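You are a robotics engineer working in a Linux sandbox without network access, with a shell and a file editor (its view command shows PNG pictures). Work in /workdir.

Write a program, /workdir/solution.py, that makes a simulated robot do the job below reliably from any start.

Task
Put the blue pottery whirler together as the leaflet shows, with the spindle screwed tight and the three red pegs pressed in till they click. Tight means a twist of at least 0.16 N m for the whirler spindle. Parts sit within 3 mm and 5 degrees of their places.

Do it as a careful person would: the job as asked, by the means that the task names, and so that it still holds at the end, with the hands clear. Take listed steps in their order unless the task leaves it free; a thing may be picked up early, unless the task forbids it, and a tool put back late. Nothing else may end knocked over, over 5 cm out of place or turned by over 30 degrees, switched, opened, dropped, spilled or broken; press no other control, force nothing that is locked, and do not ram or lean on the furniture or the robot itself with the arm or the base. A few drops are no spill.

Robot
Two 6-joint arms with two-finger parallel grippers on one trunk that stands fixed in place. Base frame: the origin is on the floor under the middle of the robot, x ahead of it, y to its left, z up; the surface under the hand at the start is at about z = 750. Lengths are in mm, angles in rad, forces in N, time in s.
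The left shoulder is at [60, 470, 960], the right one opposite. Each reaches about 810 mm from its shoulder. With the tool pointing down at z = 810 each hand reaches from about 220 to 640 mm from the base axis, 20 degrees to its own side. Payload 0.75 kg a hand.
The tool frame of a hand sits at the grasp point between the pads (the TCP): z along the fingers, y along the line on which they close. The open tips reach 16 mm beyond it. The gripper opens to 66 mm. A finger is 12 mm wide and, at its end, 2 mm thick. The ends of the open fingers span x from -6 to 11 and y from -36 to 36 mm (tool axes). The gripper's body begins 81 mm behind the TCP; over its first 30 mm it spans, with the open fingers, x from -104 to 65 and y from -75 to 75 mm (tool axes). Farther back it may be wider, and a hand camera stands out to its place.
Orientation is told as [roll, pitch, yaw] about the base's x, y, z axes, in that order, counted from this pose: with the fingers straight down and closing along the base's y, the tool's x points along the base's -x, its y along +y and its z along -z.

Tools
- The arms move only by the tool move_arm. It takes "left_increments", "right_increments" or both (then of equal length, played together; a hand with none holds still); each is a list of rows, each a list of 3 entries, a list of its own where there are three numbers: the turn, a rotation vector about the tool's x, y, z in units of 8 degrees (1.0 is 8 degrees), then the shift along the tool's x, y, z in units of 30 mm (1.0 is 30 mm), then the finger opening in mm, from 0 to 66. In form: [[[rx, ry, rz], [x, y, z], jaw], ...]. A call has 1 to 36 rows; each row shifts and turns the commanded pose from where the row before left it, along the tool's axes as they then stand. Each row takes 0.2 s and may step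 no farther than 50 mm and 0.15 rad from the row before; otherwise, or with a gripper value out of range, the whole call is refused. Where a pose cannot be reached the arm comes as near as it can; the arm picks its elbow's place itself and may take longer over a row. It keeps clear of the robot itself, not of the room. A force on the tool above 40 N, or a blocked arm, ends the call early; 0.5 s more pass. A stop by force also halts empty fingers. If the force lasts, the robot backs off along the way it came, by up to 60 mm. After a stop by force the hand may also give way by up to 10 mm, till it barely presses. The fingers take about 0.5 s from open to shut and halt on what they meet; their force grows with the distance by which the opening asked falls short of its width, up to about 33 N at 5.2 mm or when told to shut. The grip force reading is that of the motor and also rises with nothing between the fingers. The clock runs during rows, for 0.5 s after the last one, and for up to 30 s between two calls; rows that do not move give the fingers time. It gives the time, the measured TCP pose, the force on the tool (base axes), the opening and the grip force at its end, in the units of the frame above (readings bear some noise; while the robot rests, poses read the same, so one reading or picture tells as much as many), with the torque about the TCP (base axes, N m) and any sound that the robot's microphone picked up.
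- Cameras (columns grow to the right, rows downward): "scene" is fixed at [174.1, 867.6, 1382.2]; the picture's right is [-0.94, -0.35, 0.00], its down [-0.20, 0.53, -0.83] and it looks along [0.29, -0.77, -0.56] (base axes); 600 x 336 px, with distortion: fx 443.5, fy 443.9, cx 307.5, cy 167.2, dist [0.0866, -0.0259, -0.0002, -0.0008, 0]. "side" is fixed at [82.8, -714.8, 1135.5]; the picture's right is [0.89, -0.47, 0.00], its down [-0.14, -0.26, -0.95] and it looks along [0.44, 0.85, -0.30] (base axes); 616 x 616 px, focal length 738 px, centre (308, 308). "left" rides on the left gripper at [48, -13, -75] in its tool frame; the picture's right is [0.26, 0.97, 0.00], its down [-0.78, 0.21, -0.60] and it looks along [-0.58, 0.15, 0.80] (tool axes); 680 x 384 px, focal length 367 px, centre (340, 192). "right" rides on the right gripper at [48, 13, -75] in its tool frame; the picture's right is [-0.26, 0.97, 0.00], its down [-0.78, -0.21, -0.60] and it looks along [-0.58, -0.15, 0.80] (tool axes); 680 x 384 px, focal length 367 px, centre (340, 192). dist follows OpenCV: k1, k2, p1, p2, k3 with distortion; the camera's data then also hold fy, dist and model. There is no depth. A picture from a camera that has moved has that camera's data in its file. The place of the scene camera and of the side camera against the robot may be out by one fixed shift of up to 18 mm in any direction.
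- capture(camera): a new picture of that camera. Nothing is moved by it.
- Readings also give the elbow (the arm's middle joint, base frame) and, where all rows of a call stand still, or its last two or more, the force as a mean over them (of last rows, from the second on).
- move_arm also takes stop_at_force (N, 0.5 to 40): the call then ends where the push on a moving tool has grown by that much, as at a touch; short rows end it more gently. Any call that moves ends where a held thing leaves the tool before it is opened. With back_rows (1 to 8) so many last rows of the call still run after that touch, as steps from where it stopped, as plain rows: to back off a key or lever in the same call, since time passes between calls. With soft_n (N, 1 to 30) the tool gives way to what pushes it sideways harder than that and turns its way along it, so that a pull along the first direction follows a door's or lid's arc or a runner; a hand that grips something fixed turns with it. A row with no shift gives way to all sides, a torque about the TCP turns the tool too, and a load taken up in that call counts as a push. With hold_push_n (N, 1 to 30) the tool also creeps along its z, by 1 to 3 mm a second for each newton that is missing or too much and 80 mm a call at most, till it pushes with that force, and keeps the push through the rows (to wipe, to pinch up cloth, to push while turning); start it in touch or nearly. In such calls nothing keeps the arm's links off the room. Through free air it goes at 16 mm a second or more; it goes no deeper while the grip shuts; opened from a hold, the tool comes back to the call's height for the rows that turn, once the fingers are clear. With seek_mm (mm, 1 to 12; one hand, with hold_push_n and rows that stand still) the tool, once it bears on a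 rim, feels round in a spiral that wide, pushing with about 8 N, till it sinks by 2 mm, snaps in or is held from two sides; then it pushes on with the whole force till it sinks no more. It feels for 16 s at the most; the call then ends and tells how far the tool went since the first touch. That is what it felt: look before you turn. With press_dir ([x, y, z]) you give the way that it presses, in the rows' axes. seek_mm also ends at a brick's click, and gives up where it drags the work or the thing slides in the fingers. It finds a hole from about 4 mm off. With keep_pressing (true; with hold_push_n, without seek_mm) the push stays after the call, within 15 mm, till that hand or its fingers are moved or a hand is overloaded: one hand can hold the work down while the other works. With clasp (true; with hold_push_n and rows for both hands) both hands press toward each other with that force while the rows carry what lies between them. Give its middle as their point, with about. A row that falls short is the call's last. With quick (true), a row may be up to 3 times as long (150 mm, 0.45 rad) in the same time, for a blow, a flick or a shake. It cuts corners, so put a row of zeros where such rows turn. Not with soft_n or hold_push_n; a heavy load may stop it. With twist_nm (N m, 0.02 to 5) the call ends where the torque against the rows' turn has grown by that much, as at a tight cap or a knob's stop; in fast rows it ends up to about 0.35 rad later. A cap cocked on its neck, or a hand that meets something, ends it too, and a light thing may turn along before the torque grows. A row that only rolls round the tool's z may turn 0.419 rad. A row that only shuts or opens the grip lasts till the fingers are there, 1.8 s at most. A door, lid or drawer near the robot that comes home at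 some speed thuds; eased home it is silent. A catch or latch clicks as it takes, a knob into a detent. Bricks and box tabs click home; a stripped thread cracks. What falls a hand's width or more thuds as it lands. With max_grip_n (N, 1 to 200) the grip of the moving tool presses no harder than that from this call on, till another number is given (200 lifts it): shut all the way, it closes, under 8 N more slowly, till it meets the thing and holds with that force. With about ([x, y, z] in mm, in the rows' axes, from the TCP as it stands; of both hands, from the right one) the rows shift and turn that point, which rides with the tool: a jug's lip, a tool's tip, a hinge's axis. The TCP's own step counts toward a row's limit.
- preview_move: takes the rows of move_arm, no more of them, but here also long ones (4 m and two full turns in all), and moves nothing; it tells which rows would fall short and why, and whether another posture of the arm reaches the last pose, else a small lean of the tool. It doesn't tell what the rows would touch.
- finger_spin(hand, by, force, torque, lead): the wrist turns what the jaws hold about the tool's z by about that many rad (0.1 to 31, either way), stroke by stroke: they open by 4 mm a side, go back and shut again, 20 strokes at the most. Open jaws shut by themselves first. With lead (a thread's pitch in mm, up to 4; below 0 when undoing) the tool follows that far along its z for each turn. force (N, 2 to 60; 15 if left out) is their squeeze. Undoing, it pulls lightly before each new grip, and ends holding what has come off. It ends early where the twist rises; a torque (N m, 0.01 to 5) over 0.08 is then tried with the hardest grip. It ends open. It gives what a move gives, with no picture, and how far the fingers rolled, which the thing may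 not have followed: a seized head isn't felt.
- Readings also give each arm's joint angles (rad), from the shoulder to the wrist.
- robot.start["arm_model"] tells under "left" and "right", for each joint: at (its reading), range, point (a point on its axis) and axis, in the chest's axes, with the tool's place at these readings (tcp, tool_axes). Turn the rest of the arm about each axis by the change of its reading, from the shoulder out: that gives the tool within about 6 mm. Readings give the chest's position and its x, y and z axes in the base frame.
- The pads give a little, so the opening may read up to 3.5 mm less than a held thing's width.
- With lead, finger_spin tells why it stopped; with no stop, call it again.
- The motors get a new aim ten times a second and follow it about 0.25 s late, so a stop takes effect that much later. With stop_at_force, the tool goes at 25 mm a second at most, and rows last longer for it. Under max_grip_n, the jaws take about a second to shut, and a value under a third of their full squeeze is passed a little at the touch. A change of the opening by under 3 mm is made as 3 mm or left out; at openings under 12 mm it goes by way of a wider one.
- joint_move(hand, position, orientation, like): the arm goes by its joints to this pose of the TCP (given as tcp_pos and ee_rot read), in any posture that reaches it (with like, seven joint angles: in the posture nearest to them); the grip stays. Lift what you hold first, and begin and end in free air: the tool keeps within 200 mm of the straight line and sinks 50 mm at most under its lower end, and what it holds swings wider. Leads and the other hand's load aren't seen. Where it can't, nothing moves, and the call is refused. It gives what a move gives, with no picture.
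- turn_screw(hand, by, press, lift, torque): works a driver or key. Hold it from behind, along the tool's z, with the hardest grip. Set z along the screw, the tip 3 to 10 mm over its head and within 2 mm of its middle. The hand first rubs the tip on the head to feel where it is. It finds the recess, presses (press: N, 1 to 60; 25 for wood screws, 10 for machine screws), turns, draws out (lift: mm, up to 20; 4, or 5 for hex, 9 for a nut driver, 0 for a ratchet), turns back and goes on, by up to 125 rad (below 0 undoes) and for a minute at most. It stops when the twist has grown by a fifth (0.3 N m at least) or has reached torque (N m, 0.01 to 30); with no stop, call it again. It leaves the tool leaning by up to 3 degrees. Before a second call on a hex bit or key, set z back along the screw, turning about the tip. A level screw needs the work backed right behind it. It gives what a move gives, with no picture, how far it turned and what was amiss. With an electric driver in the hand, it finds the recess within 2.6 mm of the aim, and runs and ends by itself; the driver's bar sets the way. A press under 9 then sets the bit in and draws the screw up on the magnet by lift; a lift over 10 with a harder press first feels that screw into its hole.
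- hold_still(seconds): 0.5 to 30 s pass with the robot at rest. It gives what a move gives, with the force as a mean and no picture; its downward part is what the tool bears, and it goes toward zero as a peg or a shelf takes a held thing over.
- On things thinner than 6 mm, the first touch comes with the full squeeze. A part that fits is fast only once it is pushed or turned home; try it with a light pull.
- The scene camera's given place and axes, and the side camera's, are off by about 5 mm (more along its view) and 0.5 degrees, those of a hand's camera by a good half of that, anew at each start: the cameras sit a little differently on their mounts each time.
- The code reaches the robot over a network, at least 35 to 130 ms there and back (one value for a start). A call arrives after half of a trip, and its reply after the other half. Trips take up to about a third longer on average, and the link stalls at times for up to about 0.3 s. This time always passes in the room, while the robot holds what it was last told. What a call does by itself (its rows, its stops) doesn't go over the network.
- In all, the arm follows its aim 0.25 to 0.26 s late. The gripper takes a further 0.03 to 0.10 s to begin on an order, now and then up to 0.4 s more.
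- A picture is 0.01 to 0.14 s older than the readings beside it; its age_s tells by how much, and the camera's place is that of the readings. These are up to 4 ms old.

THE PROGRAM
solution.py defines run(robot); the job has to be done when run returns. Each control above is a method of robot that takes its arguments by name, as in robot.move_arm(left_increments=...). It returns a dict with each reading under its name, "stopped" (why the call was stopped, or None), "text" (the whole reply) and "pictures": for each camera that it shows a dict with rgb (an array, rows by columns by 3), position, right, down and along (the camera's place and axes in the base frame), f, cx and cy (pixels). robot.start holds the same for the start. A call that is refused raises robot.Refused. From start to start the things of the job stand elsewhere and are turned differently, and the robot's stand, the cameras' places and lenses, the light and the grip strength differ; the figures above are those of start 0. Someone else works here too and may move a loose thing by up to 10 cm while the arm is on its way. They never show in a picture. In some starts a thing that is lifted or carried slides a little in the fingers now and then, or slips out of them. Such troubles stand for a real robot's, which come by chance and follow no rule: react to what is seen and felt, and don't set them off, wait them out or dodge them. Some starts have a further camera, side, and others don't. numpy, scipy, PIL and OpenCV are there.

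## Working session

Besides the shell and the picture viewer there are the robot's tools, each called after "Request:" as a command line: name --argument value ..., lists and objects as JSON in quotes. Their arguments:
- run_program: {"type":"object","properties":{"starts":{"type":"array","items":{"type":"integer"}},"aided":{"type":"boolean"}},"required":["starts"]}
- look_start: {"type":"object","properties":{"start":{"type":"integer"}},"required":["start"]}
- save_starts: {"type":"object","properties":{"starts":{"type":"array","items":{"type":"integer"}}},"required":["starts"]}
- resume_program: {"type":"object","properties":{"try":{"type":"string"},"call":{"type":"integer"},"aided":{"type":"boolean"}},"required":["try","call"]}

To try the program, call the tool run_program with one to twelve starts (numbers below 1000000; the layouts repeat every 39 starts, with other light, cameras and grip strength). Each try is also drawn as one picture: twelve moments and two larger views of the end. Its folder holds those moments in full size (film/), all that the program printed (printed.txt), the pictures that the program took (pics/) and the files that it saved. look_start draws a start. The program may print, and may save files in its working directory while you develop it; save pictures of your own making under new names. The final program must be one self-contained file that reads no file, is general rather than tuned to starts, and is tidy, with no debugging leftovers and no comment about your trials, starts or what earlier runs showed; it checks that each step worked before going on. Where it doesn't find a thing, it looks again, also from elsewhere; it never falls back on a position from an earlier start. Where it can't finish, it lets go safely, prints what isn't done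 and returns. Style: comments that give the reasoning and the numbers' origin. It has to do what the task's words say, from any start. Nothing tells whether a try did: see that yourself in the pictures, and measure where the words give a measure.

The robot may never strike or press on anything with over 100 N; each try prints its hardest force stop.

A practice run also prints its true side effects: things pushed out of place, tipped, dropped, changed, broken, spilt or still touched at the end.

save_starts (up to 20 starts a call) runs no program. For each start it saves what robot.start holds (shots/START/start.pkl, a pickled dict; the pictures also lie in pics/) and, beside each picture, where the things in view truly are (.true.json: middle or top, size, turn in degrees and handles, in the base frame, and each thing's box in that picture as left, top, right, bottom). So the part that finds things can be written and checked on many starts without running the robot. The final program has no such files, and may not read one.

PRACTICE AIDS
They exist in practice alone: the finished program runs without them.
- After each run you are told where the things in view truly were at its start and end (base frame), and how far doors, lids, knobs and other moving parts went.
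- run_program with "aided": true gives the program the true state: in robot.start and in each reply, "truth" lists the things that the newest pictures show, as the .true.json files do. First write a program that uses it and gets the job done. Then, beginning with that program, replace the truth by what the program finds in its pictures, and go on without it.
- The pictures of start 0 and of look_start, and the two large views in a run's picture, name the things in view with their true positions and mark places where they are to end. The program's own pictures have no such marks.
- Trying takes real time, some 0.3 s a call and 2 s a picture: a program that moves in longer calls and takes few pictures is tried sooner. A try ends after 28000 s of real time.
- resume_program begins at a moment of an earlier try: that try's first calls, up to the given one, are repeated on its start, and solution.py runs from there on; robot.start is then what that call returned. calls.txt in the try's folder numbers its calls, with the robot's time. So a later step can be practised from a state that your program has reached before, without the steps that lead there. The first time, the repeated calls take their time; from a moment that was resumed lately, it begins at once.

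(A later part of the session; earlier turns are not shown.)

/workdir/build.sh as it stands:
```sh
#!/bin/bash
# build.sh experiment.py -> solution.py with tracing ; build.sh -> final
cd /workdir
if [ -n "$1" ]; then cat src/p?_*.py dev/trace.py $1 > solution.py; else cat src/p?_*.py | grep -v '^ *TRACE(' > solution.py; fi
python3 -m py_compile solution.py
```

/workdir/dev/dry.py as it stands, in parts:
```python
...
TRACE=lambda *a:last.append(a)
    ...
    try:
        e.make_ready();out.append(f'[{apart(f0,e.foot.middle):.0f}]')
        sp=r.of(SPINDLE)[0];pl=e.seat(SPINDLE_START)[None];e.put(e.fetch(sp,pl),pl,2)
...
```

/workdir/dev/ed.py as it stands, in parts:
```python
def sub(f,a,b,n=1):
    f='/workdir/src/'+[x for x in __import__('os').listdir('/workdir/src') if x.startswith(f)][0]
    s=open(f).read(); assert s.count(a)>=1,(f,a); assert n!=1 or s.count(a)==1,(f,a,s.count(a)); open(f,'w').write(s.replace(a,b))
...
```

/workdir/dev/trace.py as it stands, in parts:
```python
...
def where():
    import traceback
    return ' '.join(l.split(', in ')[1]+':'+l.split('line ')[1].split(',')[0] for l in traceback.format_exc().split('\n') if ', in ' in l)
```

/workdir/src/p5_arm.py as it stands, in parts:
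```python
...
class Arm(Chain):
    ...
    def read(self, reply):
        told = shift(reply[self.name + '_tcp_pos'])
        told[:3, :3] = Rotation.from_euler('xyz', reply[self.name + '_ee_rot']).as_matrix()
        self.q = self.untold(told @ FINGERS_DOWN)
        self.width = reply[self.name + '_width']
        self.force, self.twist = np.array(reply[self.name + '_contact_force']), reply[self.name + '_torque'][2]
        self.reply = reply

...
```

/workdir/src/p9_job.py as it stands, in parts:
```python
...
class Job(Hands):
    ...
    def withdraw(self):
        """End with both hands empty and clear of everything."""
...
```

```bash
cd /workdir && sed -n 1,300p src/p9_job.py
```

```text
# -------------------------------------------------------------------- the job

# Heights over the table in the finished whirler: each part rests on the one below.
SPINDLE_SEAT = FOOT_TOP - HEX_BOTTOM
SPINDLE_START = SPINDLE_SEAT + 7  # Where the thread begins to take.
SHAFT_TOP = SPINDLE_SEAT + SPINDLE_TOP
HEAD_SEAT = SPINDLE_SEAT + HEX_TOP + 2 * THICKNESS[WASHER] + THICKNESS[BALL_RING]


class Job(Hands):
    """The steps of the leaflet."""

    def __init__(self, robot):
        super().__init__(robot)
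        self.stack = []  # The parts that are on the foot.
        self.head = None  # The head, once it is among them.
        self.astray = []  # Parts that have to be found again.
        self.undone = ['spindle screwed tight', 'first washer', 'ball ring', 'second washer', 'head',
                       'first peg', 'second peg', 'third peg']

    def seat(self, height):
        return shift(spot(self.foot.pose) + height * Z)

    def look_at_whirler(self, arm, near=None):
        """Look at the whirler past whatever the hand holds, from a posture near this one if one is given."""
        for attempt in range(4):
            mark = self.head or self.foot
            if near is None or attempt % 2:
                q = self.stands(arm, mark.middle + 25 * Z, (170, 260), 60, 25, 3000)
            else:
                q = near + self.chance.normal(size=(3000, 6)) * 75 / LEVERS
                q = q[arm.leeway(q) > 0.02]
            optics, cameras = self.optics, arm.camera(q)
            pixels = optics.pixels(carry(inv(cameras), carry(mark.pose, mark.shape.skin[::2])))
            shown = optics.look_up(optics.between_fingers(arm, arm.width if arm.load else OPEN, arm.load), pixels).mean(1)
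            sight = spot(cameras) - mark.middle
            costs = (-4 * shown + norm(sight, axis=1) / 150 + np.abs(unit(sight)[:, 2] - 0.75) * 2
                     + np.abs((q - (arm.q if near is None else near)) * LEVERS).max(1) / 250)
            for view in self.views[-2:]:  # What one picture has left in doubt, another from there would too.
                costs += 0.8 * np.exp(-(norm(spot(cameras) - view.eye, axis=1) / 60) ** 2)
            if not self.go_to_best(arm, q, costs):
                raise Trouble('no place to see the whirler from')
            view = self.look(arm)
            if self.see_whirler(view):
                return view
            if attempt or not arm.load:  # A load may just have been in the way.
                self.find_whirler()
        raise Trouble('the whirler does not show clearly')

    def see_whirler(self, view):
        """Bring the places of the foot and all that is on it up to date, if the view shows it."""
        if self.head:
            fit = self.refit(self.head, view.past([]), 6, spread(60, 3) * DEG, doubt([10, 10, 1.5, 1, 1, 15]))
        else:
            level = Thing(FOOT, shift(np.r_[self.foot.middle[:2], TABLE]))
            fit = self.refit(level, view.past(self.stack), 6)
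        TRACE('whirler', self.head or self.foot, fit)
        seen = fit.match > 0.5 and fit.tint > 0.45 and fit.match * fit.visible > 0.11
        if seen:
            self.move_whirler(fit.pose)
            # The head looks the same after a third of a turn, but for the pegs that are in.
            pegs = np.reshape([part.middle for part in self.stack if part.shape is PEG], (-1, 3))
            poses = fit.pose @ turn(Z, around(3))
            red = view.look_up(view.colour('red'), view.project(carry(poses @ inv(fit.pose), pegs)), 0.3).sum(1)
            if red.max() > red[0] + 0.8:
                self.move_whirler(poses[red.argmax()])
        return seen

    def move_whirler(self, pose):
        """Note that the whirler's widest part has this pose."""
        mark = self.head or self.foot
        step = between(mark.pose, pose) * [1, 1, 1, 0, 0, mark is self.head]
        change = nudge(mark.pose, step) @ inv(mark.pose)
        for thing in [self.foot] + self.stack:
            onto_axis = shift(np.r_[(spot(pose) - spot(thing.pose))[:2], step[2]])
            thing.pose = (change if thing.shape in (HEAD, PEG) else onto_axis) @ thing.pose

    def find_whirler(self):
        mark, things = self.head or self.foot, self.room.things
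        self.room.things = [thing for thing in things if thing not in [self.foot] + self.stack]
        try:
            tall = max(carry(thing.pose, thing.shape.skin)[:, 2].max() for thing in [self.foot] + self.stack) - TABLE
            self.move_whirler(self.look_for(mark.shape, [HEAD_SEAT if self.head else 0], mark.middle, tall)[0])
        finally:
            self.room.things = things if self.foot in things else things + [self.foot]

    def fetch(self, thing, places):
        """Take a part in a grip that suits one of places, laying it down first if need be; gives the arm."""
        for _ in range(4):
            arm, hold, spin, rest = plan(self.arms, thing, places, self.besides(thing), self.besides(thing))
            self.take(arm, thing, hold, spin)
            if rest is None:
                return arm
            self.lay_down(arm, rest[None])
        raise Trouble(f'no good grip on the {thing.shape.name}')

    def insert(self, arm, places, entry, point):
        """Start the load into or onto the whirler, which its point meets entry above one of places.

        Gives that place, and how far the load has gone in.
        """
        for _ in range(4):
            place = self.best_put(arm, places())
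            view = self.look_at_whirler(arm, arm.solve(shift((entry + 40) * Z) @ place @ inv(arm.load.pose)))
            self.check_grip(arm)
            self.see_load(arm, view)
            place = self.best_put(arm, places())
            arm.shunned.append(place @ inv(arm.load.pose))
            self.travel(arm, arm.solve(shift((entry + 22) * Z) @ place @ inv(arm.load.pose)))
            self.hover(arm, shift((entry + 10) * Z) @ place, point, 2.0)
            # One picture of both from here leaves out what the calibration has missed.
            view = self.look(arm)
            self.check_grip(arm)
            if self.see_load(arm, view) and arm.load.shape is SPINDLE:
                continue  # It has slid, and against the foot its mirroring sides show too faintly to say how.
            mark = self.head or self.foot
            group = Group([mark] + [thing for thing in [self.foot] + self.stack if thing is not mark])
            fit = Fit(group, mark.pose, [view.past([])], doubt([1, 1, 0.7, 0.2, 0.2, 2 if self.head else 0.01]), 1.5)
            TRACE('group', between(mark.pose, fit.pose) * [1, 1, 1, 57, 57, 57], fit.match, fit.visible)
            if fit.match > 0.4:
                place = fit.pose @ inv(mark.pose) @ place
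            elif fit.match < 0.25 < fit.visible:
                continue  # The whirler has been moved since the last look.
            place = aligned(shift(spot(place)), arm.pose @ arm.load.pose)
            self.hover(arm, shift((entry + 4) * Z) @ place, point, 1.0)
            off = self.feel_in(arm, shift(entry * Z) @ place, point)
            TRACE('inserted', entry, off)
            if -off[2] > {SPINDLE: 1, PEG: 1.5}.get(arm.load.shape, 2.5) and norm(off[:2]) < ASTRAY:
                arm.shunned.pop()
                # Sight and touch are about equally good, so the place is taken half way between them.
                return shift(off * [0.5, 0.5, 0]) @ place, -off[2]
            self.line(arm, shift(25 * Z) @ arm.pose, 12)
        raise Trouble(f'the {arm.load.shape.name} does not go into its place')

    def height_on_shaft(self, part, height, view):
        """How far over its seat at this height a view shows a ring or the head on the shaft, or None."""
        tilts = turn(np.r_[[0 * Z], circle(10 * DEG, 0, 6), circle(21 * DEG, 0, 10)]) if part.shape in THICKNESS else turn(Z, part.shape.headings)
        rises = grid([0], [0], np.arange(-1, SHAFT_TOP - height + 2))
        fits = [Fit(part.shape, guess, [view], doubt([1.5, 1.5, 2, 4, 4, 10]), 2)
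                for _, guess in best_poses([view], part.shape, self.seat(height) @ tilts, rises, 1, 2)]
        fit = max(fits, key=lambda fit: fit.match)
        TRACE('on shaft', height, fit)
        rise = spot(fit.pose)[2] - spot(self.seat(height))[2]
        if fit.match < 0.5 or fit.tint < 0.45 or rise < -3.5:
            return None
        part.pose = fit.pose
        return rise

    def comb_down(self, part, height):
        """Push a ring or the head that hangs on the shaft down to its seat, with a finger on each side."""
        arm, top = self.left, height + part.shape.high[2]
        arm.jaw = 23
        # If it hangs askew, one finger has to meet its high side.
        across = np.arctan2(part.pose[1, 2], part.pose[0, 2]) + np.array([-0.5, 0.5]) * np.pi
        tools = self.seat(top + FINGERTIP) @ turn(Z, across) @ FINGERS_DOWN @ shift(-PAD_X * X)
        goal = tools[np.abs(arm.solve(tools)[:, 5]).argmin()]
        rise = max(SHAFT_TOP, part.middle[2] - TABLE + part.shape.high[2]) - top + 10
        self.travel(arm, arm.solve(shift((rise + 25) * Z) @ goal))
        arm.settle(shift(rise * Z) @ goal, within=1.2)
        for left in np.arange(rise, -6, -6):
            self.line(arm, shift(left * Z) @ goal, 10, free=False)
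        self.line(arm, shift((rise + 25) * Z) @ goal)

    def seated(self, part, height):
        """Look whether a ring or the head is on the shaft, and if so see that it is all the way down."""
        for attempt in range(4):
            others = self.besides(part)
            self.room.things = others + [Thing(part.shape, self.seat(SHAFT_TOP))]
            try:
                q = self.stands(self.left, spot(self.seat(height + 20)), (150, 210) if part.shape in THICKNESS else (220, 280), 55, 25, 3000)
                if not self.go_to_best(self.left, q, np.abs((q - self.left.q) * LEVERS).max(1)):
                    raise Trouble('no place to see the whirler from')
            finally:
                self.room.things = others
            rise = self.height_on_shaft(part, height, self.look(self.left))
            if rise is not None and rise < 2.5:
                return True
            if rise is not None:
                self.room.things.append(part)
                self.comb_down(part, height)
            elif attempt:
                return False
        raise Lost(f'the {part.shape.name} is jammed on the shaft')

    def head_places(self):
        """The head is put on with no boss right behind the shaft, where the left hand reaches worst."""
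        x, y, _ = spot(self.left.shoulder) - self.foot.middle
        return self.seat(HEAD_SEAT) @ turn(Z, np.arctan2(y, x) + np.array([0, 15, 30]) * DEG)

    def slip_on(self, part, height):
        """Slide a ring or the head down the shaft to this height."""
        def places():
            return self.head_places() if part.shape is HEAD else self.seat(height)[None]

        if part not in self.stack:
            self.bring_within(585)  # Here the hand may lean, so it reaches a little farther than for the spindle.
            arm = self.fetch(part, places())
            entry = SHAFT_TOP - height
            place, depth = self.insert(arm, places, entry, 0 * Z)
            # A ring that has swung in the pads would only be wedged tighter by more pushing.
            left = entry - depth if depth < 4.5 else self.lower(arm, place, entry - 9)
            if left < entry - 8:
                left = self.lower(arm, place, 2, 12)
            TRACE('left', left)
            self.let_go(arm, shift(left * Z) @ place)
            rise = self.height_on_shaft(part, height, self.look(arm))
            if (left > 3 or rise is None or rise > 2.5) and not self.seated(part, height):
                raise Missing(part)
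            self.note_on_whirler(part, height)

    def note_on_whirler(self, part, height):
        part.pose = aligned(self.seat(height), part.pose)
        self.room.things = self.besides(part) + [part]
        self.stack.append(part)
        if part.shape is HEAD:
            self.head = part

    def loose_pins(self):
        return [part for part in self.room.of(PEG) + self.room.of(SPINDLE) if part not in self.stack]

    def mount_place(self):
        """A place for the foot where the left hand can work on it from straight above."""
        here, shoulder = spot(self.foot.pose), spot(self.left.shoulder)
        places = here + grid(spread(200, 8), spread(200, 8), [0])
        places = places[(np.abs(apart(places, shoulder) - 525) < 15) & (places[:, 0] > self.room.of(LEAFLET)[0].pose[0, 3] - 330)]
        ways = np.linspace(here, places, 12)[2:]
        # Small parts can be taken out of the way; the others must be passed by.
        large = Room([thing for thing in self.room.things if thing.shape in (BOARD, HEAD)])
        small = Room(self.loose_pins() + self.room.of(LEAFLET))
        tight = [np.maximum(need - room.distance(ways + height * Z, table=False), 0).max(0)
                 for room, height, need in ((large, 12, 85), (large, 33, 85), (small, 8, 85))]
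        return places[(apart(places, here) + 20 * tight[0] + 20 * tight[1] + 0.5 * tight[2]).argmin()]

    def relay(self, part, places, later):
        """Move a part, if need be, to where it can be fetched for one of places when these things stand round it."""
        for _ in range(3):
            arm, hold, spin, rest = plan(self.arms, part, places, self.besides(part), later)
            if rest is None:
                return
            self.take(arm, part, hold, spin)
            self.lay_down(arm, rest[None])

    def clear_way(self, place):
        """Move the spindle and the pegs out of the foot's way to place."""
        feet = [Thing(FOOT, pose) for pose in shift(np.linspace(spot(self.foot.pose), place, 5)[1:])]
        for part in self.loose_pins():
            if Room(feet).distance(carry(part.pose, part.shape.skin), table=False).min() < 8:
                places = place + (BOSSES + (HEAD_SEAT - PEG_SHOULDER) * Z if part.shape is PEG else [SPINDLE_START * Z])
                self.relay(part, shift(places), [thing for thing in self.besides(part) if thing is not self.foot] + feet)

    def ready_pegs(self):
        """The head on the whirler will bar the way to pegs behind it, so those are moved first."""
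        head = Thing(HEAD, self.head_places()[1])
        for peg in self.room.of(PEG):
            later = [thing for thing in self.besides(peg) if thing.shape is not HEAD] + [head]
            self.relay(peg, head.pose @ shift(BOSSES - PEG_SHOULDER * Z), later)

    def drag_foot(self, place):
        """The foot is too heavy to lift, but it slides when pulled by its boss with about 20 N."""
        arm, holds = self.left, HOLDS[FOOT]
        poses = shift(np.linspace(spot(self.foot.pose), place, 3))
        tools = poses[:, None, None] @ turn(Z, around(72)) @ np.array([hold.tool for hold in holds])[:, None]
        passed = [thing for thing in self.besides(self.foot) if thing not in self.stack]
        costs = effort(arm, tools, holds[0].jaw, passed, 0.01).sum(0)
        how, spin = np.unravel_index(costs.argmin(), costs.shape)
        TRACE('drag', place, costs.min(), holds[how])
        if np.isinf(costs.min()):
            raise Trouble('no way to pull the foot within reach')
        self.grasp(arm, self.foot, holds[how], turn(Z, around(72)[spin]))
        goal = shift(place - spot(self.foot.pose)) @ arm.pose
        for _ in range(30):
            way = between(arm.pose, goal)
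            if norm(way[:2]) < 8:
                break
            pull = arm.bend(15 * unit(way[:3] * [1, 1, 0]), arm.hold.pad)
            self.line(arm, nudge(goal, -way * [1, 1, 0, 0, 0, 0] * max(1 - 20 / norm(way[:2]), 0)), 6, free=False, bend=pull)
            TRACE('pull', between(arm.pose, goal)[:3], arm.force, arm.width)
            self.check_grip(arm)
        self.line(arm, arm.pose, 6, free=False)
        self.let_go(arm, shift(np.r_[spot(arm.pose @ arm.load.pose)[:2], TABLE]))
        self.move_whirler(self.foot.pose)
        self.look_at_whirler(arm)

    def bring_within(self, reach):
        """Pull the foot nearer if it stands farther than this from the left shoulder."""
        for _ in range(4):
            if apart(self.foot.middle, spot(self.left.shoulder)) < reach:
                return
            place = self.mount_place()
            self.clear_way(place)
            self.drag_foot(place)
        raise Trouble('the foot does not come within reach')

    def stand_spindle(self, spindle):
        """Set the spindle's thread into the foot's hole, where it stands by itself."""
        def places():
            return self.seat(SPINDLE_START)[None]

        arm = self.fetch(spindle, places())
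        self.let_go(arm, self.insert(arm, places, FOOT_TOP - SPINDLE_TIP - SPINDLE_START, SPINDLE_TIP * Z)[0])
```

```bash
cd /workdir && sed -n 300,600p src/p9_job.py; cat dev/trace.py; cat dev/e15.py
```

```text
        self.let_go(arm, self.insert(arm, places, FOOT_TOP - SPINDLE_TIP - SPINDLE_START, SPINDLE_TIP * Z)[0])
        self.stack.append(spindle)

    def height_in_foot(self, spindle, view):
        """Fit the spindle's height and the turn of its hexagon; gives how far it is from home, or None."""
        poses = self.seat(SPINDLE_SEAT) @ turn(Z, around(60)[:10])
        guess = best_poses([view], SPINDLE, poses, grid(spread(3, 1), spread(3, 1), np.arange(-1, 9.5)), 1, 1)[0][1]
        fit = Fit(SPINDLE, guess, [view], doubt([0.5, 0.5, 3, 2, 2, 10]), 1.5)
        TRACE('spindle', fit)
        if fit.match < 0.5:
            return None
        left = spot(fit.pose)[2] - spot(self.seat(SPINDLE_SEAT))[2]
        spindle.pose = aligned(shift(spot(fit.pose) + max(-left, 0) * Z), fit.pose)
        return left

    def find_in_foot(self, spindle):
        """Look from up to three sides for the spindle in the foot; gives how far it is from home, or None."""
        for _ in range(3):
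            left = self.height_in_foot(spindle, self.look_at_whirler(self.left))
            if left is not None:
                return left
        return None

    def after_stroke(self, spindle):
        left = self.height_in_foot(spindle, self.look(self.left))
        if left is None:
            raise Trouble('the spindle is not where the hand has turned it')
        return left

    def over_spindle(self, spindle, tips, spins, roll):
        """The left hand's pose on the spindle's axis with its fingertips at this height on it, nearest to a roll."""
        tools = spindle.pose @ shift((tips + FINGERTIP) * Z) @ turn(Z, spins) @ FINGERS_DOWN
        return tools[np.abs(self.left.solve(tools)[:, 5] - roll).argmin()]

    def run_down(self, spindle):
        """Start the thread by the shaft, in strokes of the wrist.

        It has 7 to go at 1.5 a turn, so a stroke of 5.4 rad makes 1.3. The shaft would
        roll out of the pads as the thread comes home, so this ends well before that.
        """
        arm = self.left
        arm.jaw = OPEN
        self.travel(arm, arm.solve(self.over_spindle(spindle, HEX_TOP + 6, around(72), 2.7) @ LAST_LOOK))
        arm.jaw = 34
        self.line(arm, self.over_spindle(spindle, HEX_TOP + 18, around(72), 2.7))
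        for _ in range(4):
            arm.settle(self.over_spindle(spindle, HEX_TOP + 7, around(720), 2.7), within=1.0)
            arm.grip(0)
            free = arm.roll(-2.7, 0.2, twist_nm=0.12)
            TRACE('stroke', arm.width, arm.twist, arm.force, free)
            arm.grip(44)
            if not free:
                break
            arm.roll(2.7, 0.4)
            if self.after_stroke(spindle) < 2.7:
                break
        self.line(arm, shift(55 * Z) @ arm.pose)

    def twist_home(self):
        """Turn the gripped hexagon on for one stroke; tells whether it has become tight.

        The twist reading holds about 0.13 N m of the wrist's own friction and as
        much noise. So 0.42 in the mean of three is well over the 0.16 asked for, and
        not much more can be had: the foot turns along on the table.
        """
        arm, twists = self.left, []
        stopped = not arm.roll(-2.0, 0.06, twist_nm=0.15)
        while stopped and len(twists) < 16 and not (len(twists) > 2 and np.mean(twists[-3:]) > 0.42):
            arm.roll(arm.aim[5] - 0.02 * (arm.twist < 0.5), 0.03)
            twists.append(arm.twist)
            TRACE('tighten', arm.q[5], (arm.aim[5] - arm.q[5]) * 1000, arm.twist)
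        arm.roll(arm.q[5], 0.05)
        return stopped and np.mean(twists[-3:]) > 0.34

    def tighten(self, spindle):
        """Turn the spindle home by its hexagon, on which the pads cannot slip; a stroke makes 1 mm."""
        arm = self.left
        for _ in range(12):
            goal = self.over_spindle(spindle, HEX_BOTTOM + 4, around(6) + 30 * DEG, 2.2)
            arm.jaw = OPEN
            self.travel(arm, arm.solve(shift(60 * Z) @ goal))
            arm.jaw = 48
            self.line(arm, shift(20 * Z) @ goal)
            arm.settle(goal, within=1.2)
            arm.grip(0, 4)
            TRACE('hex', arm.width)
            tight = self.twist_home()
            arm.grip(48)
            self.line(arm, shift(30 * Z) @ arm.pose)
            arm.jaw = OPEN
            self.line(arm, shift(25 * Z) @ arm.pose)
            left = self.after_stroke(spindle)
            TRACE('home', tight, left)
            if tight and left < 3:
                return
        raise Trouble('the spindle does not get tight')

    def mount_spindle(self, spindle):
        self.bring_within(556)  # So far the arm reaches with its wrist 400 over the table, upright over the spindle.
        if spindle not in self.stack:
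            self.stand_spindle(spindle)
        left = self.find_in_foot(spindle)
        if left is None:
            raise Missing(spindle)
        if left > 4.5:
            self.run_down(spindle)
        self.tighten(spindle)

    def free_bosses(self):
        places = self.head.pose @ shift(BOSSES - PEG_SHOULDER * Z)
        return places[[all(apart(spot(place), part.middle) > 20 for part in self.stack if part.shape is PEG) for place in places]]

    def press(self, arm, home):
        """Push the held peg down toward home, harder and harder, and let it go; tells whether it has clicked."""
        goal, tip = home @ inv(arm.load.pose), carry(arm.load.pose, PEG_TIP * Z[None])[0]
        for force in range(6, 31, 3):  # The task's range for push fits.
            height = spot(arm.pose)[2] - spot(goal)[2]
            if arm.clicked or height < -6:  # So deep, the fingers must be sliding.
                break
            if force > 10 and height > 7:  # 9 N take a peg down to its catch.
                raise Trouble('the peg stands beside its hole')
            self.line(arm, shift((height - 1.5) * Z) @ goal, 4, free=False, bend=arm.bend(-force * Z, tip))
            TRACE('press', force, between(goal, arm.pose) * [1, 1, 1, 57, 57, 57], arm.force, arm.width, arm.clicked)
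        self.line(arm, shift((spot(arm.pose) - spot(goal)) * Z) @ goal, 4, free=False)
        if not arm.clicked:
            self.see_load(arm, self.look(arm))
            off = between(home, arm.pose @ arm.load.pose)
            if off[2] < -4.5 or norm(off[3:5]) > 10 * DEG:
                raise Trouble('the peg is not in its hole')
        self.let_go(arm, home)
        return arm.clicked

    def height_in_boss(self, peg, places, view):
        """How far over its home a view shows a peg in one of these bosses, or None."""
        fits = [Fit(PEG, best_poses([view], PEG, place[None], grid([0], [0], np.arange(-1, 13)), 1, 1)[0][1],
                    [view], doubt([1, 1, 2, 2, 2, 1]), 1.5) for place in places]
        fit, place = max(zip(fits, places), key=lambda pair: pair[0].match * pair[0].tint)
        TRACE('in boss', between(place, fit.pose)[:3], fit)
        if fit.match < 0.4 or fit.tint < 0.6:
            return None
        peg.pose = shift((spot(fit.pose) - spot(place)) * Z) @ place
        return spot(peg.pose)[2] - spot(place)[2]

    def press_in(self, peg):
        """Set a peg into a free boss, if it is not yet in one, and press it till it has clicked and sits home."""
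        arm, clicked = self.left, False
        if peg not in self.stack:
            arm = self.fetch(peg, self.free_bosses())
            home, _ = self.insert(arm, self.free_bosses, PEG_SHOULDER - PEG_TIP, PEG_TIP * Z)
            clicked = self.press(arm, home)
            self.stack.append(peg)
        for presses in range(4):
            view = self.look_at_whirler(arm)
            homes = self.head.pose @ shift(BOSSES - PEG_SHOULDER * Z)
            rise = self.height_in_boss(peg, homes[[apart(spot(homes), peg.middle).argmin()]], view)
            if rise is None:
                raise Missing(peg)
            # A peg that has not clicked stands 3 high. Should the click have gone unheard, it is home after a second push.
            if (clicked and rise < 2.5) or (presses and rise < 1.5):
                return
            # It was pushed askew. Standing free in its hole, it is upright for a new grip.
            arm, hold, spin, _ = plan(self.arms, peg, peg.pose[None], self.besides(peg), self.besides(peg))
            self.grasp(arm, peg, hold, spin)
            self.stack.remove(peg)
            clicked |= self.press(arm, shift(-rise * Z) @ arm.pose @ arm.load.pose)
            self.stack.append(peg)
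        raise Trouble('the peg does not click')

    def find_again(self, part):
        """Find a part that was moved or has fallen."""
        if part is self.foot:
            return self.find_whirler()
        self.room.things = self.besides(part)
        if part in self.stack:
            self.stack.remove(part)
        height = self.next_height()
        if part.shape in (WASHER, BALL_RING, HEAD) and apart(part.middle, self.foot.middle) < 25 and self.seated(part, height):
            return self.note_on_whirler(part, height)
        if part.shape is PEG and self.head and apart(part.middle, self.foot.middle) < 90:
            view = self.look_at_whirler(self.left)
            if self.height_in_boss(part, self.free_bosses(), view) is not None:
                self.room.things.append(part)
                return self.stack.append(part)
        if part.shape is SPINDLE and apart(part.middle, self.foot.middle) < 25:
            part.pose = self.seat(SPINDLE_START)
            self.room.things.append(part)
            if self.find_in_foot(part) is not None:
                return self.stack.append(part)
            self.room.things.remove(part)
        pose, views = self.look_for(part.shape, RING_LEVELS if part.shape in THICKNESS else [0], part.middle, fallen=True)
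        board, = self.room.of(BOARD)
        rings = [ring for ring in self.room.things + [part] if on_post(ring) and board.distance(ring.middle[None]) < 12]
        part.pose = pose
        self.room.things.append(part)
        if on_post(part) and apart(carry(board.pose, POSTS), part.middle).min() > 8:
            # A ring that sits at a post's height, but not on a known post, has been moved with its board.
            moved = self.find_board(part, views)
            if moved is not None:
                for ring in rings:
                    ring.pose = pose if ring is part else moved @ inv(board.pose) @ ring.pose
                board.pose = moved

    def next_height(self):
        return SPINDLE_SEAT + HEX_TOP + sum(THICKNESS.get(part.shape, 0) for part in self.stack)

    def recover(self):
        """Get back to empty hands, with the place of every part known."""
        for arm in self.arms:
            self.astray += filter(None, [self.back_off(arm)])
        for arm in self.arms:
            self.empty(arm)
        while self.astray:
            self.find_again(self.astray[0])
            del self.astray[0]

    def attempt(self, step, *arguments):
        """Do a step; after trouble, put things right and do it again."""
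        for tries in range(12):
            try:
                if tries:
                    self.recover()
                return step(*arguments)
            except (Trouble, self.robot.Refused, ValueError) as trouble:  # A fit to nothing is a ValueError.
                print(f'Trouble: {trouble}')
                TRACE('trouble', trouble, where())
                if isinstance(trouble, Missing) and trouble.thing not in self.astray:
                    self.astray.append(trouble.thing)
        raise Lost('the trouble does not end')

    def finish(self, step, *arguments):
        """Do the next step of the leaflet."""
        self.attempt(step, *arguments)
        print(f'Done: {self.undone.pop(0)}')
        TRACE('step', self)

    def assemble(self):
        self.attempt(self.calibrate)
        self.attempt(self.survey)
        TRACE('things', *self.room.things)
        TRACE('step', self)
        room = self.room
        (spindle,), (ring,), (head,), washers = room.of(SPINDLE), room.of(BALL_RING), room.of(HEAD), room.of(WASHER)
        self.finish(self.mount_spindle, spindle)
        for part in (washers[0], ring, washers[1]):
            self.finish(self.slip_on, part, self.next_height())
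        self.attempt(self.ready_pegs)
        self.finish(self.slip_on, head, HEAD_SEAT)
        # The right hand reaches only the bosses on its own side, so its pegs go first.
        for peg in sorted(room.of(PEG), key=lambda peg: peg.middle[1]):
            self.finish(self.press_in, peg)

    def withdraw(self):
        """End with both hands empty and clear of everything."""
        def release(arm):
            if arm.load:  # There was no place to lay it, so it is set on whatever lies below.
                self.lower(arm, shift(np.r_[arm.pose[:2, 3], TABLE] - spot(arm.pose)) @ arm.pose @ arm.load.pose, 0, 7)
                self.let_go(arm, arm.pose @ arm.load.pose)

        for arm in self.arms:
            for step in (self.back_off, self.empty, release, lambda arm: self.travel(arm, PARKED)):
                try:
                    step(arm)
                except (Trouble, self.robot.Refused, ValueError) as trouble:
                    print(f'Trouble: {trouble}')


def run(robot):
    job = Job(robot)
    try:
        job.assemble()
    except Lost as reason:
        print(f'Giving up, since {reason}. Not done: {", ".join(job.undone)}.')
    finally:
        job.withdraw()
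import pickle,time,os
np.set_printoptions(precision=2,suppress=True,linewidth=250)
class Counted:
    """counts calls as calls.txt does, logs replies"""
    n=0;clock=0
    def __init__(s,r): s.r=r;s.start=r.start;s.Refused=r.Refused
    def __getattr__(s,k):
        f=getattr(s.r,k)
        def g(**a):
            out=f(**a);Counted.n+=1;Counted.clock=out.get('clock',Counted.clock)
            if k!='capture':
                extra=[l for l in out['text'].split('\n') if not l.startswith(('left','right','chest','clock'))]
                if extra: TRACE('TEXT',extra,[x for x in out if not x.startswith(('left','right','chest','clock','text','stopped','pictures'))])
                LOG.append((Counted.n,k,a,{x:y for x,y in out.items() if x!='pictures'}))
            return out
        return g
LOG=[]
def TRACE(tag,*a):
    def f(x):
        if isinstance(x,Fit): return f"[{getattr(x.shape,'name','')} {spot(x.pose)} z{x.pose[:3,2]} m{x.match:.2f} v{x.visible:.2f} t{x.tint:.2f}]"
        if isinstance(x,Hold): return f'H(w{x.thickness:.0f} jaw{x.jaw:.0f} h{carry(x.tool,x.pad[None])[0,2]:.0f} tilt{np.arctan2(x.tool[0,2],-x.tool[2,2])/DEG:.0f} c{x.cost:.1f})'
        if isinstance(x,Chain): return x.name
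        if isinstance(x,Shape): return x.name
        if isinstance(x,Thing): return f"<{x.shape.name} {spot(x.pose)} z{x.pose[:3,2]}>"
        if isinstance(x,np.ndarray) and x.shape==(4,4): return f"P{spot(x)}z{x[:3,2]}"
        if isinstance(x,np.ndarray) and x.size>12: return f"rms{np.sqrt(np.mean(x**2)):.2f}"
        if isinstance(x,float): return f"{x:.2f}"
        return str(x)
    with open('trace.txt','a') as o: print(f'#{Counted.n} t{Counted.clock:.0f} c{time.process_time():.0f}',tag,*map(f,a),file=o)
    if tag=='step': checkpoint(*a)
SHAPES={s.name:s for s in (FOOT,SPINDLE,PEG,WASHER,BALL_RING,HEAD,BOARD,LEAFLET,RIM,SHEET)}
class _P(pickle.Pickler):
    def persistent_id(s,o):
        if isinstance(o,Shape): return ('shape',o.name)
        if isinstance(o,Counted): return ('robot',)
        if isinstance(o,type) and o.__name__ in ('Thing','Room','Arm','Eyes','Job','Hands','View','Hold','Job'): return ('class',o.__name__)
def checkpoint(job,*a):
    views=job.views;job.views=[]
    with open(f'state_{Counted.n}.pkl','wb') as o: _P(o).dump(job)
    job.views=views;save_log()
def save_log(): pickle.dump(LOG,open('log.pkl','wb'))
def restore(path,robot):
    class U(pickle.Unpickler):
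        def persistent_load(s,p): return SHAPES[p[1]] if p[0]=='shape' else robot if p[0]=='robot' else globals()[p[1]]
    Counted.n=int(path.split('_')[-1][:-4])
    e=U(open(path,'rb')).load()
    for a in e.arms:
        a.__dict__.setdefault('shunned',[]);a.__dict__.setdefault('clicked',False);q,w=a.q,a.width;a.read(robot.start);TRACE('restore',a,(a.q-q)*1000,a.width-w,robot.start.get('stopped'))
        assert np.abs(a.q-q).max()<.04 and abs(a.width-w)<3,'replay differs'
    return e
def dump_views(e,name='views.pkl'):
    pickle.dump(dict(err=[a.error for a in e.arms],wood=[a.wood for a in e.arms],foot=e.foot.pose,views=[(v.arm.name,v.q,v.width,cv2.imencode('.png',v.rgb)[1]) for v in e.views]),open(name,'wb'))
_look=Eyes.look
def _traced_look(s,arm):
    v=_look(s,arm);os.makedirs('looks',exist_ok=True);cv2.imwrite(f'looks/{Counted.n}.png',v.rgb[...,::-1])
    pickle.dump(dict(arm=arm.name,q=v.q,width=v.width,err=arm.error,wood=arm.wood,focal=v.focal,centre=v.centre,load=v.load and (v.load.shape.name,v.load.pose),pad=getattr(arm,'hold',None) and arm.hold.pad,things=[(t.shape.name,t.pose) for t in s.room.things]),open(f'looks/{Counted.n}.pkl','wb'))
    return v
Eyes.look=_traced_look
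def where():
    import traceback
    return ' '.join(l.split(', in ')[1]+':'+l.split('line ')[1].split(',')[0] for l in traceback.format_exc().split('\n') if ', in ' in l)
_run=run
def run(robot):
    try: _run(Counted(robot))
    except Exception as x: print('CRASH',repr(x),where())
    TRACE('end');save_log()
```

```bash
cd /workdir && cat dev/ed.py && python3 - <<'E'
exec(open('dev/ed.py').read())
sub('p9',"""    except Lost as reason:
        print(f'Giving up, since {reason}. Not done: {", ".join(job.undone)}.')
    finally:
        job.withdraw()""","""    except Exception as reason:  # Whatever has gone wrong, the hands still have to let go safely.
        print(f'Giving up: {reason}. Not done: {", ".join(job.undone)}.')
        TRACE('crash', repr(reason), where())
    job.withdraw()""")
E
sed -i 's/make_ready()/bring_within(556)/' dev/dry.py; ./build.sh dev/e15.py && cat dev/sum.py
```

```text
def sub(f,a,b,n=1):
    f='/workdir/src/'+[x for x in __import__('os').listdir('/workdir/src') if x.startswith(f)][0]
    s=open(f).read(); assert s.count(a)>=1,(f,a); assert n!=1 or s.count(a)==1,(f,a,s.count(a)); open(f,'w').write(s.replace(a,b))
def cut(f,a,b,new):
    f='/workdir/src/'+[x for x in __import__('os').listdir('/workdir/src') if x.startswith(f)][0]
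    s=open(f).read();assert s.count(a)==1,(f,a,s.count(a));i=s.index(a);j=s.index(b,i) if b else len(s);open(f,'w').write(s[:i]+new+s[j:])
# sum.py RUNPREFIX : troubles and step times per try
import glob,re,sys
for d in sorted(glob.glob(f'/workdir/runs/{sys.argv[1]}*')):
    T=open(d+'/trace.txt').read().split('\n');print(d.split('/')[-1],'steps',*[l.split()[0] for l in T if re.match(r'#\d+ t\d+ c\d+ (step|end)',l)])
    for l in T:
        if re.match(r'#\d+ t\d+ c\d+ trouble',l): print('   ',re.sub(r' t\d+ c\d+ trouble|attempt:\d+ |; the commanded pose is now the measured one|:\d+','',l)[:150])
```

Request:
run_program --starts '[130,118,125,138]'

```text
start 130: the program ran to its end; ended at 1441 s after 468 calls; force stops 0; side effects: none; picture: runs/043_start130/film.png
truly, at the start (base frame, mm): bearing washer middle [396.0, -76.0, 779.0], turned 90.0 degrees; ball ring middle [471.0, -77.0, 780.0], turned 90.0 degrees; bearing washer middle [546.0, -77.0, 779.0], turned 90.0 degrees; spoked whirler head middle [438.0, 304.0, 770.0], turned -93.0 degrees; whirler spindle middle [304.0, 157.0, 763.0], turned 34.0 degrees; centring peg middle [640.0, -145.0, 758.0], turned 166.0 degrees; centring peg middle [281.0, 46.0, 758.0], turned -127.0 degrees; centring peg middle [594.0, 64.0, 758.0], turned -178.0 degrees; whirler parts board middle [487.0, -47.0, 765.0], turned -90.0 degrees; cast whirler foot middle [460.0, 115.0, 771.0], turned -90.0 degrees
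truly, at the end (base frame, mm): bearing washer middle [459.0, 116.0, 826.0], turned 106.0 degrees; ball ring middle [460.0, 116.0, 819.0], turned 10.0 degrees; bearing washer middle [459.0, 116.0, 811.0], turned 67.0 degrees; spoked whirler head middle [464.0, 27.0, 792.0], turned -144.0 degrees; whirler spindle middle [459.0, 116.0, 821.0], turned -74.0 degrees; centring peg middle [302.0, -62.0, 758.0], turned 32.0 degrees; centring peg middle [281.0, 46.0, 758.0], turned -127.0 degrees; centring peg middle [383.0, 204.0, 758.0], turned 150.0 degrees
truly, parts that move: door lever turns from 0 (shut) to 40 (open) degrees: -0 at the start, -0 to -0 on the way, -0 at the end
Done: spindle screwed tight
Done: first washer
Done: ball ring
Done: second washer
Trouble: stopped in row 5 (left hand): the held thing left the tool; the commanded pose is now the measured one
Trouble: stopped in row 7 (left hand): the held thing left the tool; the commanded pose is now the measured one
Trouble: the head cannot be gripped as it seems to lie
Trouble: the head cannot be gripped as it seems to lie
Trouble: the head cannot be gripped as it seems to lie
Trouble: the head cannot be gripped as it seems to lie
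Trouble: the head cannot be gripped as it seems to lie
Trouble: the head cannot be gripped as it seems to lie
Trouble: the head cannot be gripped as it seems to lie
Trouble: the head cannot be gripped as it seems to lie
Trouble: the head cannot be gripped as it seems to lie
Trouble: the head cannot be gripped as it seems to lie
Giving up: the trouble does not end. Not done: head, first peg, second peg, third peg.

start 118: the program ran to its end; ended at 1019 s after 443 calls; force stops 0; side effects: none; picture: runs/043_start118/film.png
truly, at the start (base frame, mm): bearing washer middle [449.0, -305.0, 779.0], turned 96.0 degrees; ball ring middle [524.0, -297.0, 780.0], turned 96.0 degrees; bearing washer middle [598.0, -289.0, 779.0], turned 96.0 degrees; spoked whirler head middle [570.0, 175.0, 770.0], turned -178.0 degrees; whirler spindle middle [455.0, -194.0, 772.0], turned 0.0 degrees; centring peg middle [630.0, -47.0, 758.0], turned 118.0 degrees; centring peg middle [397.0, 42.0, 758.0], turned -169.0 degrees; centring peg middle [330.0, -200.0, 758.0], turned -89.0 degrees; cast whirler foot middle [510.0, -35.0, 771.0], turned -90.0 degrees; whirler parts board middle [535.0, -266.0, 765.0], turned -84.0 degrees
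truly, at the end (base frame, mm): bearing washer middle [426.0, 69.0, 811.0], turned -12.0 degrees; ball ring middle [427.0, 69.0, 819.0], turned 12.0 degrees; bearing washer middle [427.0, 70.0, 826.0], turned 127.0 degrees; spoked whirler head middle [427.0, 70.0, 850.0], turned 161.0 degrees; whirler spindle middle [427.0, 69.0, 821.0], turned 151.0 degrees; centring peg middle [409.0, 17.0, 880.0], turned -113.0 degrees; centring peg middle [390.0, 111.0, 880.0], turned -55.0 degrees; centring peg middle [482.0, 80.0, 880.0], turned -114.0 degrees
Trouble: the peg seems to lie the other way round
Trouble: the peg seems to lie the other way round
Done: spindle screwed tight
Done: first washer
Done: ball ring
Done: second washer
Done: head
Done: first peg
Done: second peg
Done: third peg

start 125: the program ran to its end; ended at 1000 s after 448 calls; force stops 0; side effects: none; picture: runs/043_start125/film.png
truly, at the start (base frame, mm): bearing washer middle [410.0, -165.0, 779.0], turned 90.0 degrees; ball ring middle [485.0, -165.0, 780.0], turned 90.0 degrees; bearing washer middle [560.0, -165.0, 779.0], turned 90.0 degrees; spoked whirler head middle [600.0, 268.0, 770.0], turned 85.0 degrees; whirler spindle middle [383.0, 7.0, 763.0], turned 73.0 degrees; centring peg middle [614.0, -9.0, 758.0], turned 55.0 degrees; centring peg middle [335.0, -180.0, 758.0], turned 24.0 degrees; centring peg middle [464.0, 260.0, 758.0], turned 52.0 degrees; whirler parts board middle [500.0, -135.0, 765.0], turned -90.0 degrees; cast whirler foot middle [510.0, 65.0, 771.0], turned -90.0 degrees
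truly, at the end (base frame, mm): bearing washer middle [472.0, 115.0, 826.0], turned -142.0 degrees; ball ring middle [471.0, 116.0, 819.0], turned -162.0 degrees; bearing washer middle [472.0, 115.0, 811.0], turned 48.0 degrees; spoked whirler head middle [471.0, 115.0, 850.0], turned 60.0 degrees; whirler spindle middle [471.0, 115.0, 821.0], turned 107.0 degrees; centring peg middle [422.0, 143.0, 880.0], turned -136.0 degrees; centring peg middle [471.0, 59.0, 880.0], turned 177.0 degrees; centring peg middle [519.0, 143.0, 880.0], turned 49.0 degrees
Done: spindle screwed tight
Done: first washer
Done: ball ring
Done: second washer
Done: head
Done: first peg
Done: second peg
Done: third peg

start 138: the program ran to its end; ended at 969 s after 451 calls; force stops 0; side effects: none; picture: runs/043_start138/film.png
truly, at the start (base frame, mm): bearing washer middle [360.0, -215.0, 779.0], turned 90.0 degrees; ball ring middle [435.0, -215.0, 780.0], turned 90.0 degrees; bearing washer middle [510.0, -215.0, 779.0], turned 90.0 degrees; spoked whirler head middle [511.0, 205.0, 770.0], turned 156.0 degrees; whirler spindle middle [587.0, -276.0, 763.0], turned 68.0 degrees; centring peg middle [348.0, -66.0, 758.0], turned -11.0 degrees; centring peg middle [293.0, -221.0, 758.0], turned 69.0 degrees; centring peg middle [611.0, -194.0, 758.0], turned 64.0 degrees; cast whirler foot middle [460.0, 15.0, 771.0], turned -90.0 degrees; whirler parts board middle [450.0, -185.0, 765.0], turned -90.0 degrees
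truly, at the end (base frame, mm): bearing washer middle [395.0, 61.0, 826.0], turned -32.0 degrees; ball ring middle [396.0, 62.0, 819.0], turned 108.0 degrees; bearing washer middle [395.0, 61.0, 811.0], turned 104.0 degrees; spoked whirler head middle [396.0, 61.0, 850.0], turned 171.0 degrees; whirler spindle middle [396.0, 61.0, 821.0], turned 152.0 degrees; centring peg middle [353.0, 96.0, 880.0], turned 50.0 degrees; centring peg middle [448.0, 81.0, 880.0], turned -96.0 degrees; centring peg middle [388.0, 5.0, 880.0], turned -43.0 degrees
Done: spindle screwed tight
Done: first washer
Trouble: the ball ring has slipped
Trouble: the ball ring is not between the fingers
Done: ball ring
Done: second washer
Done: head
Done: first peg
Done: second peg
Done: third peg
```

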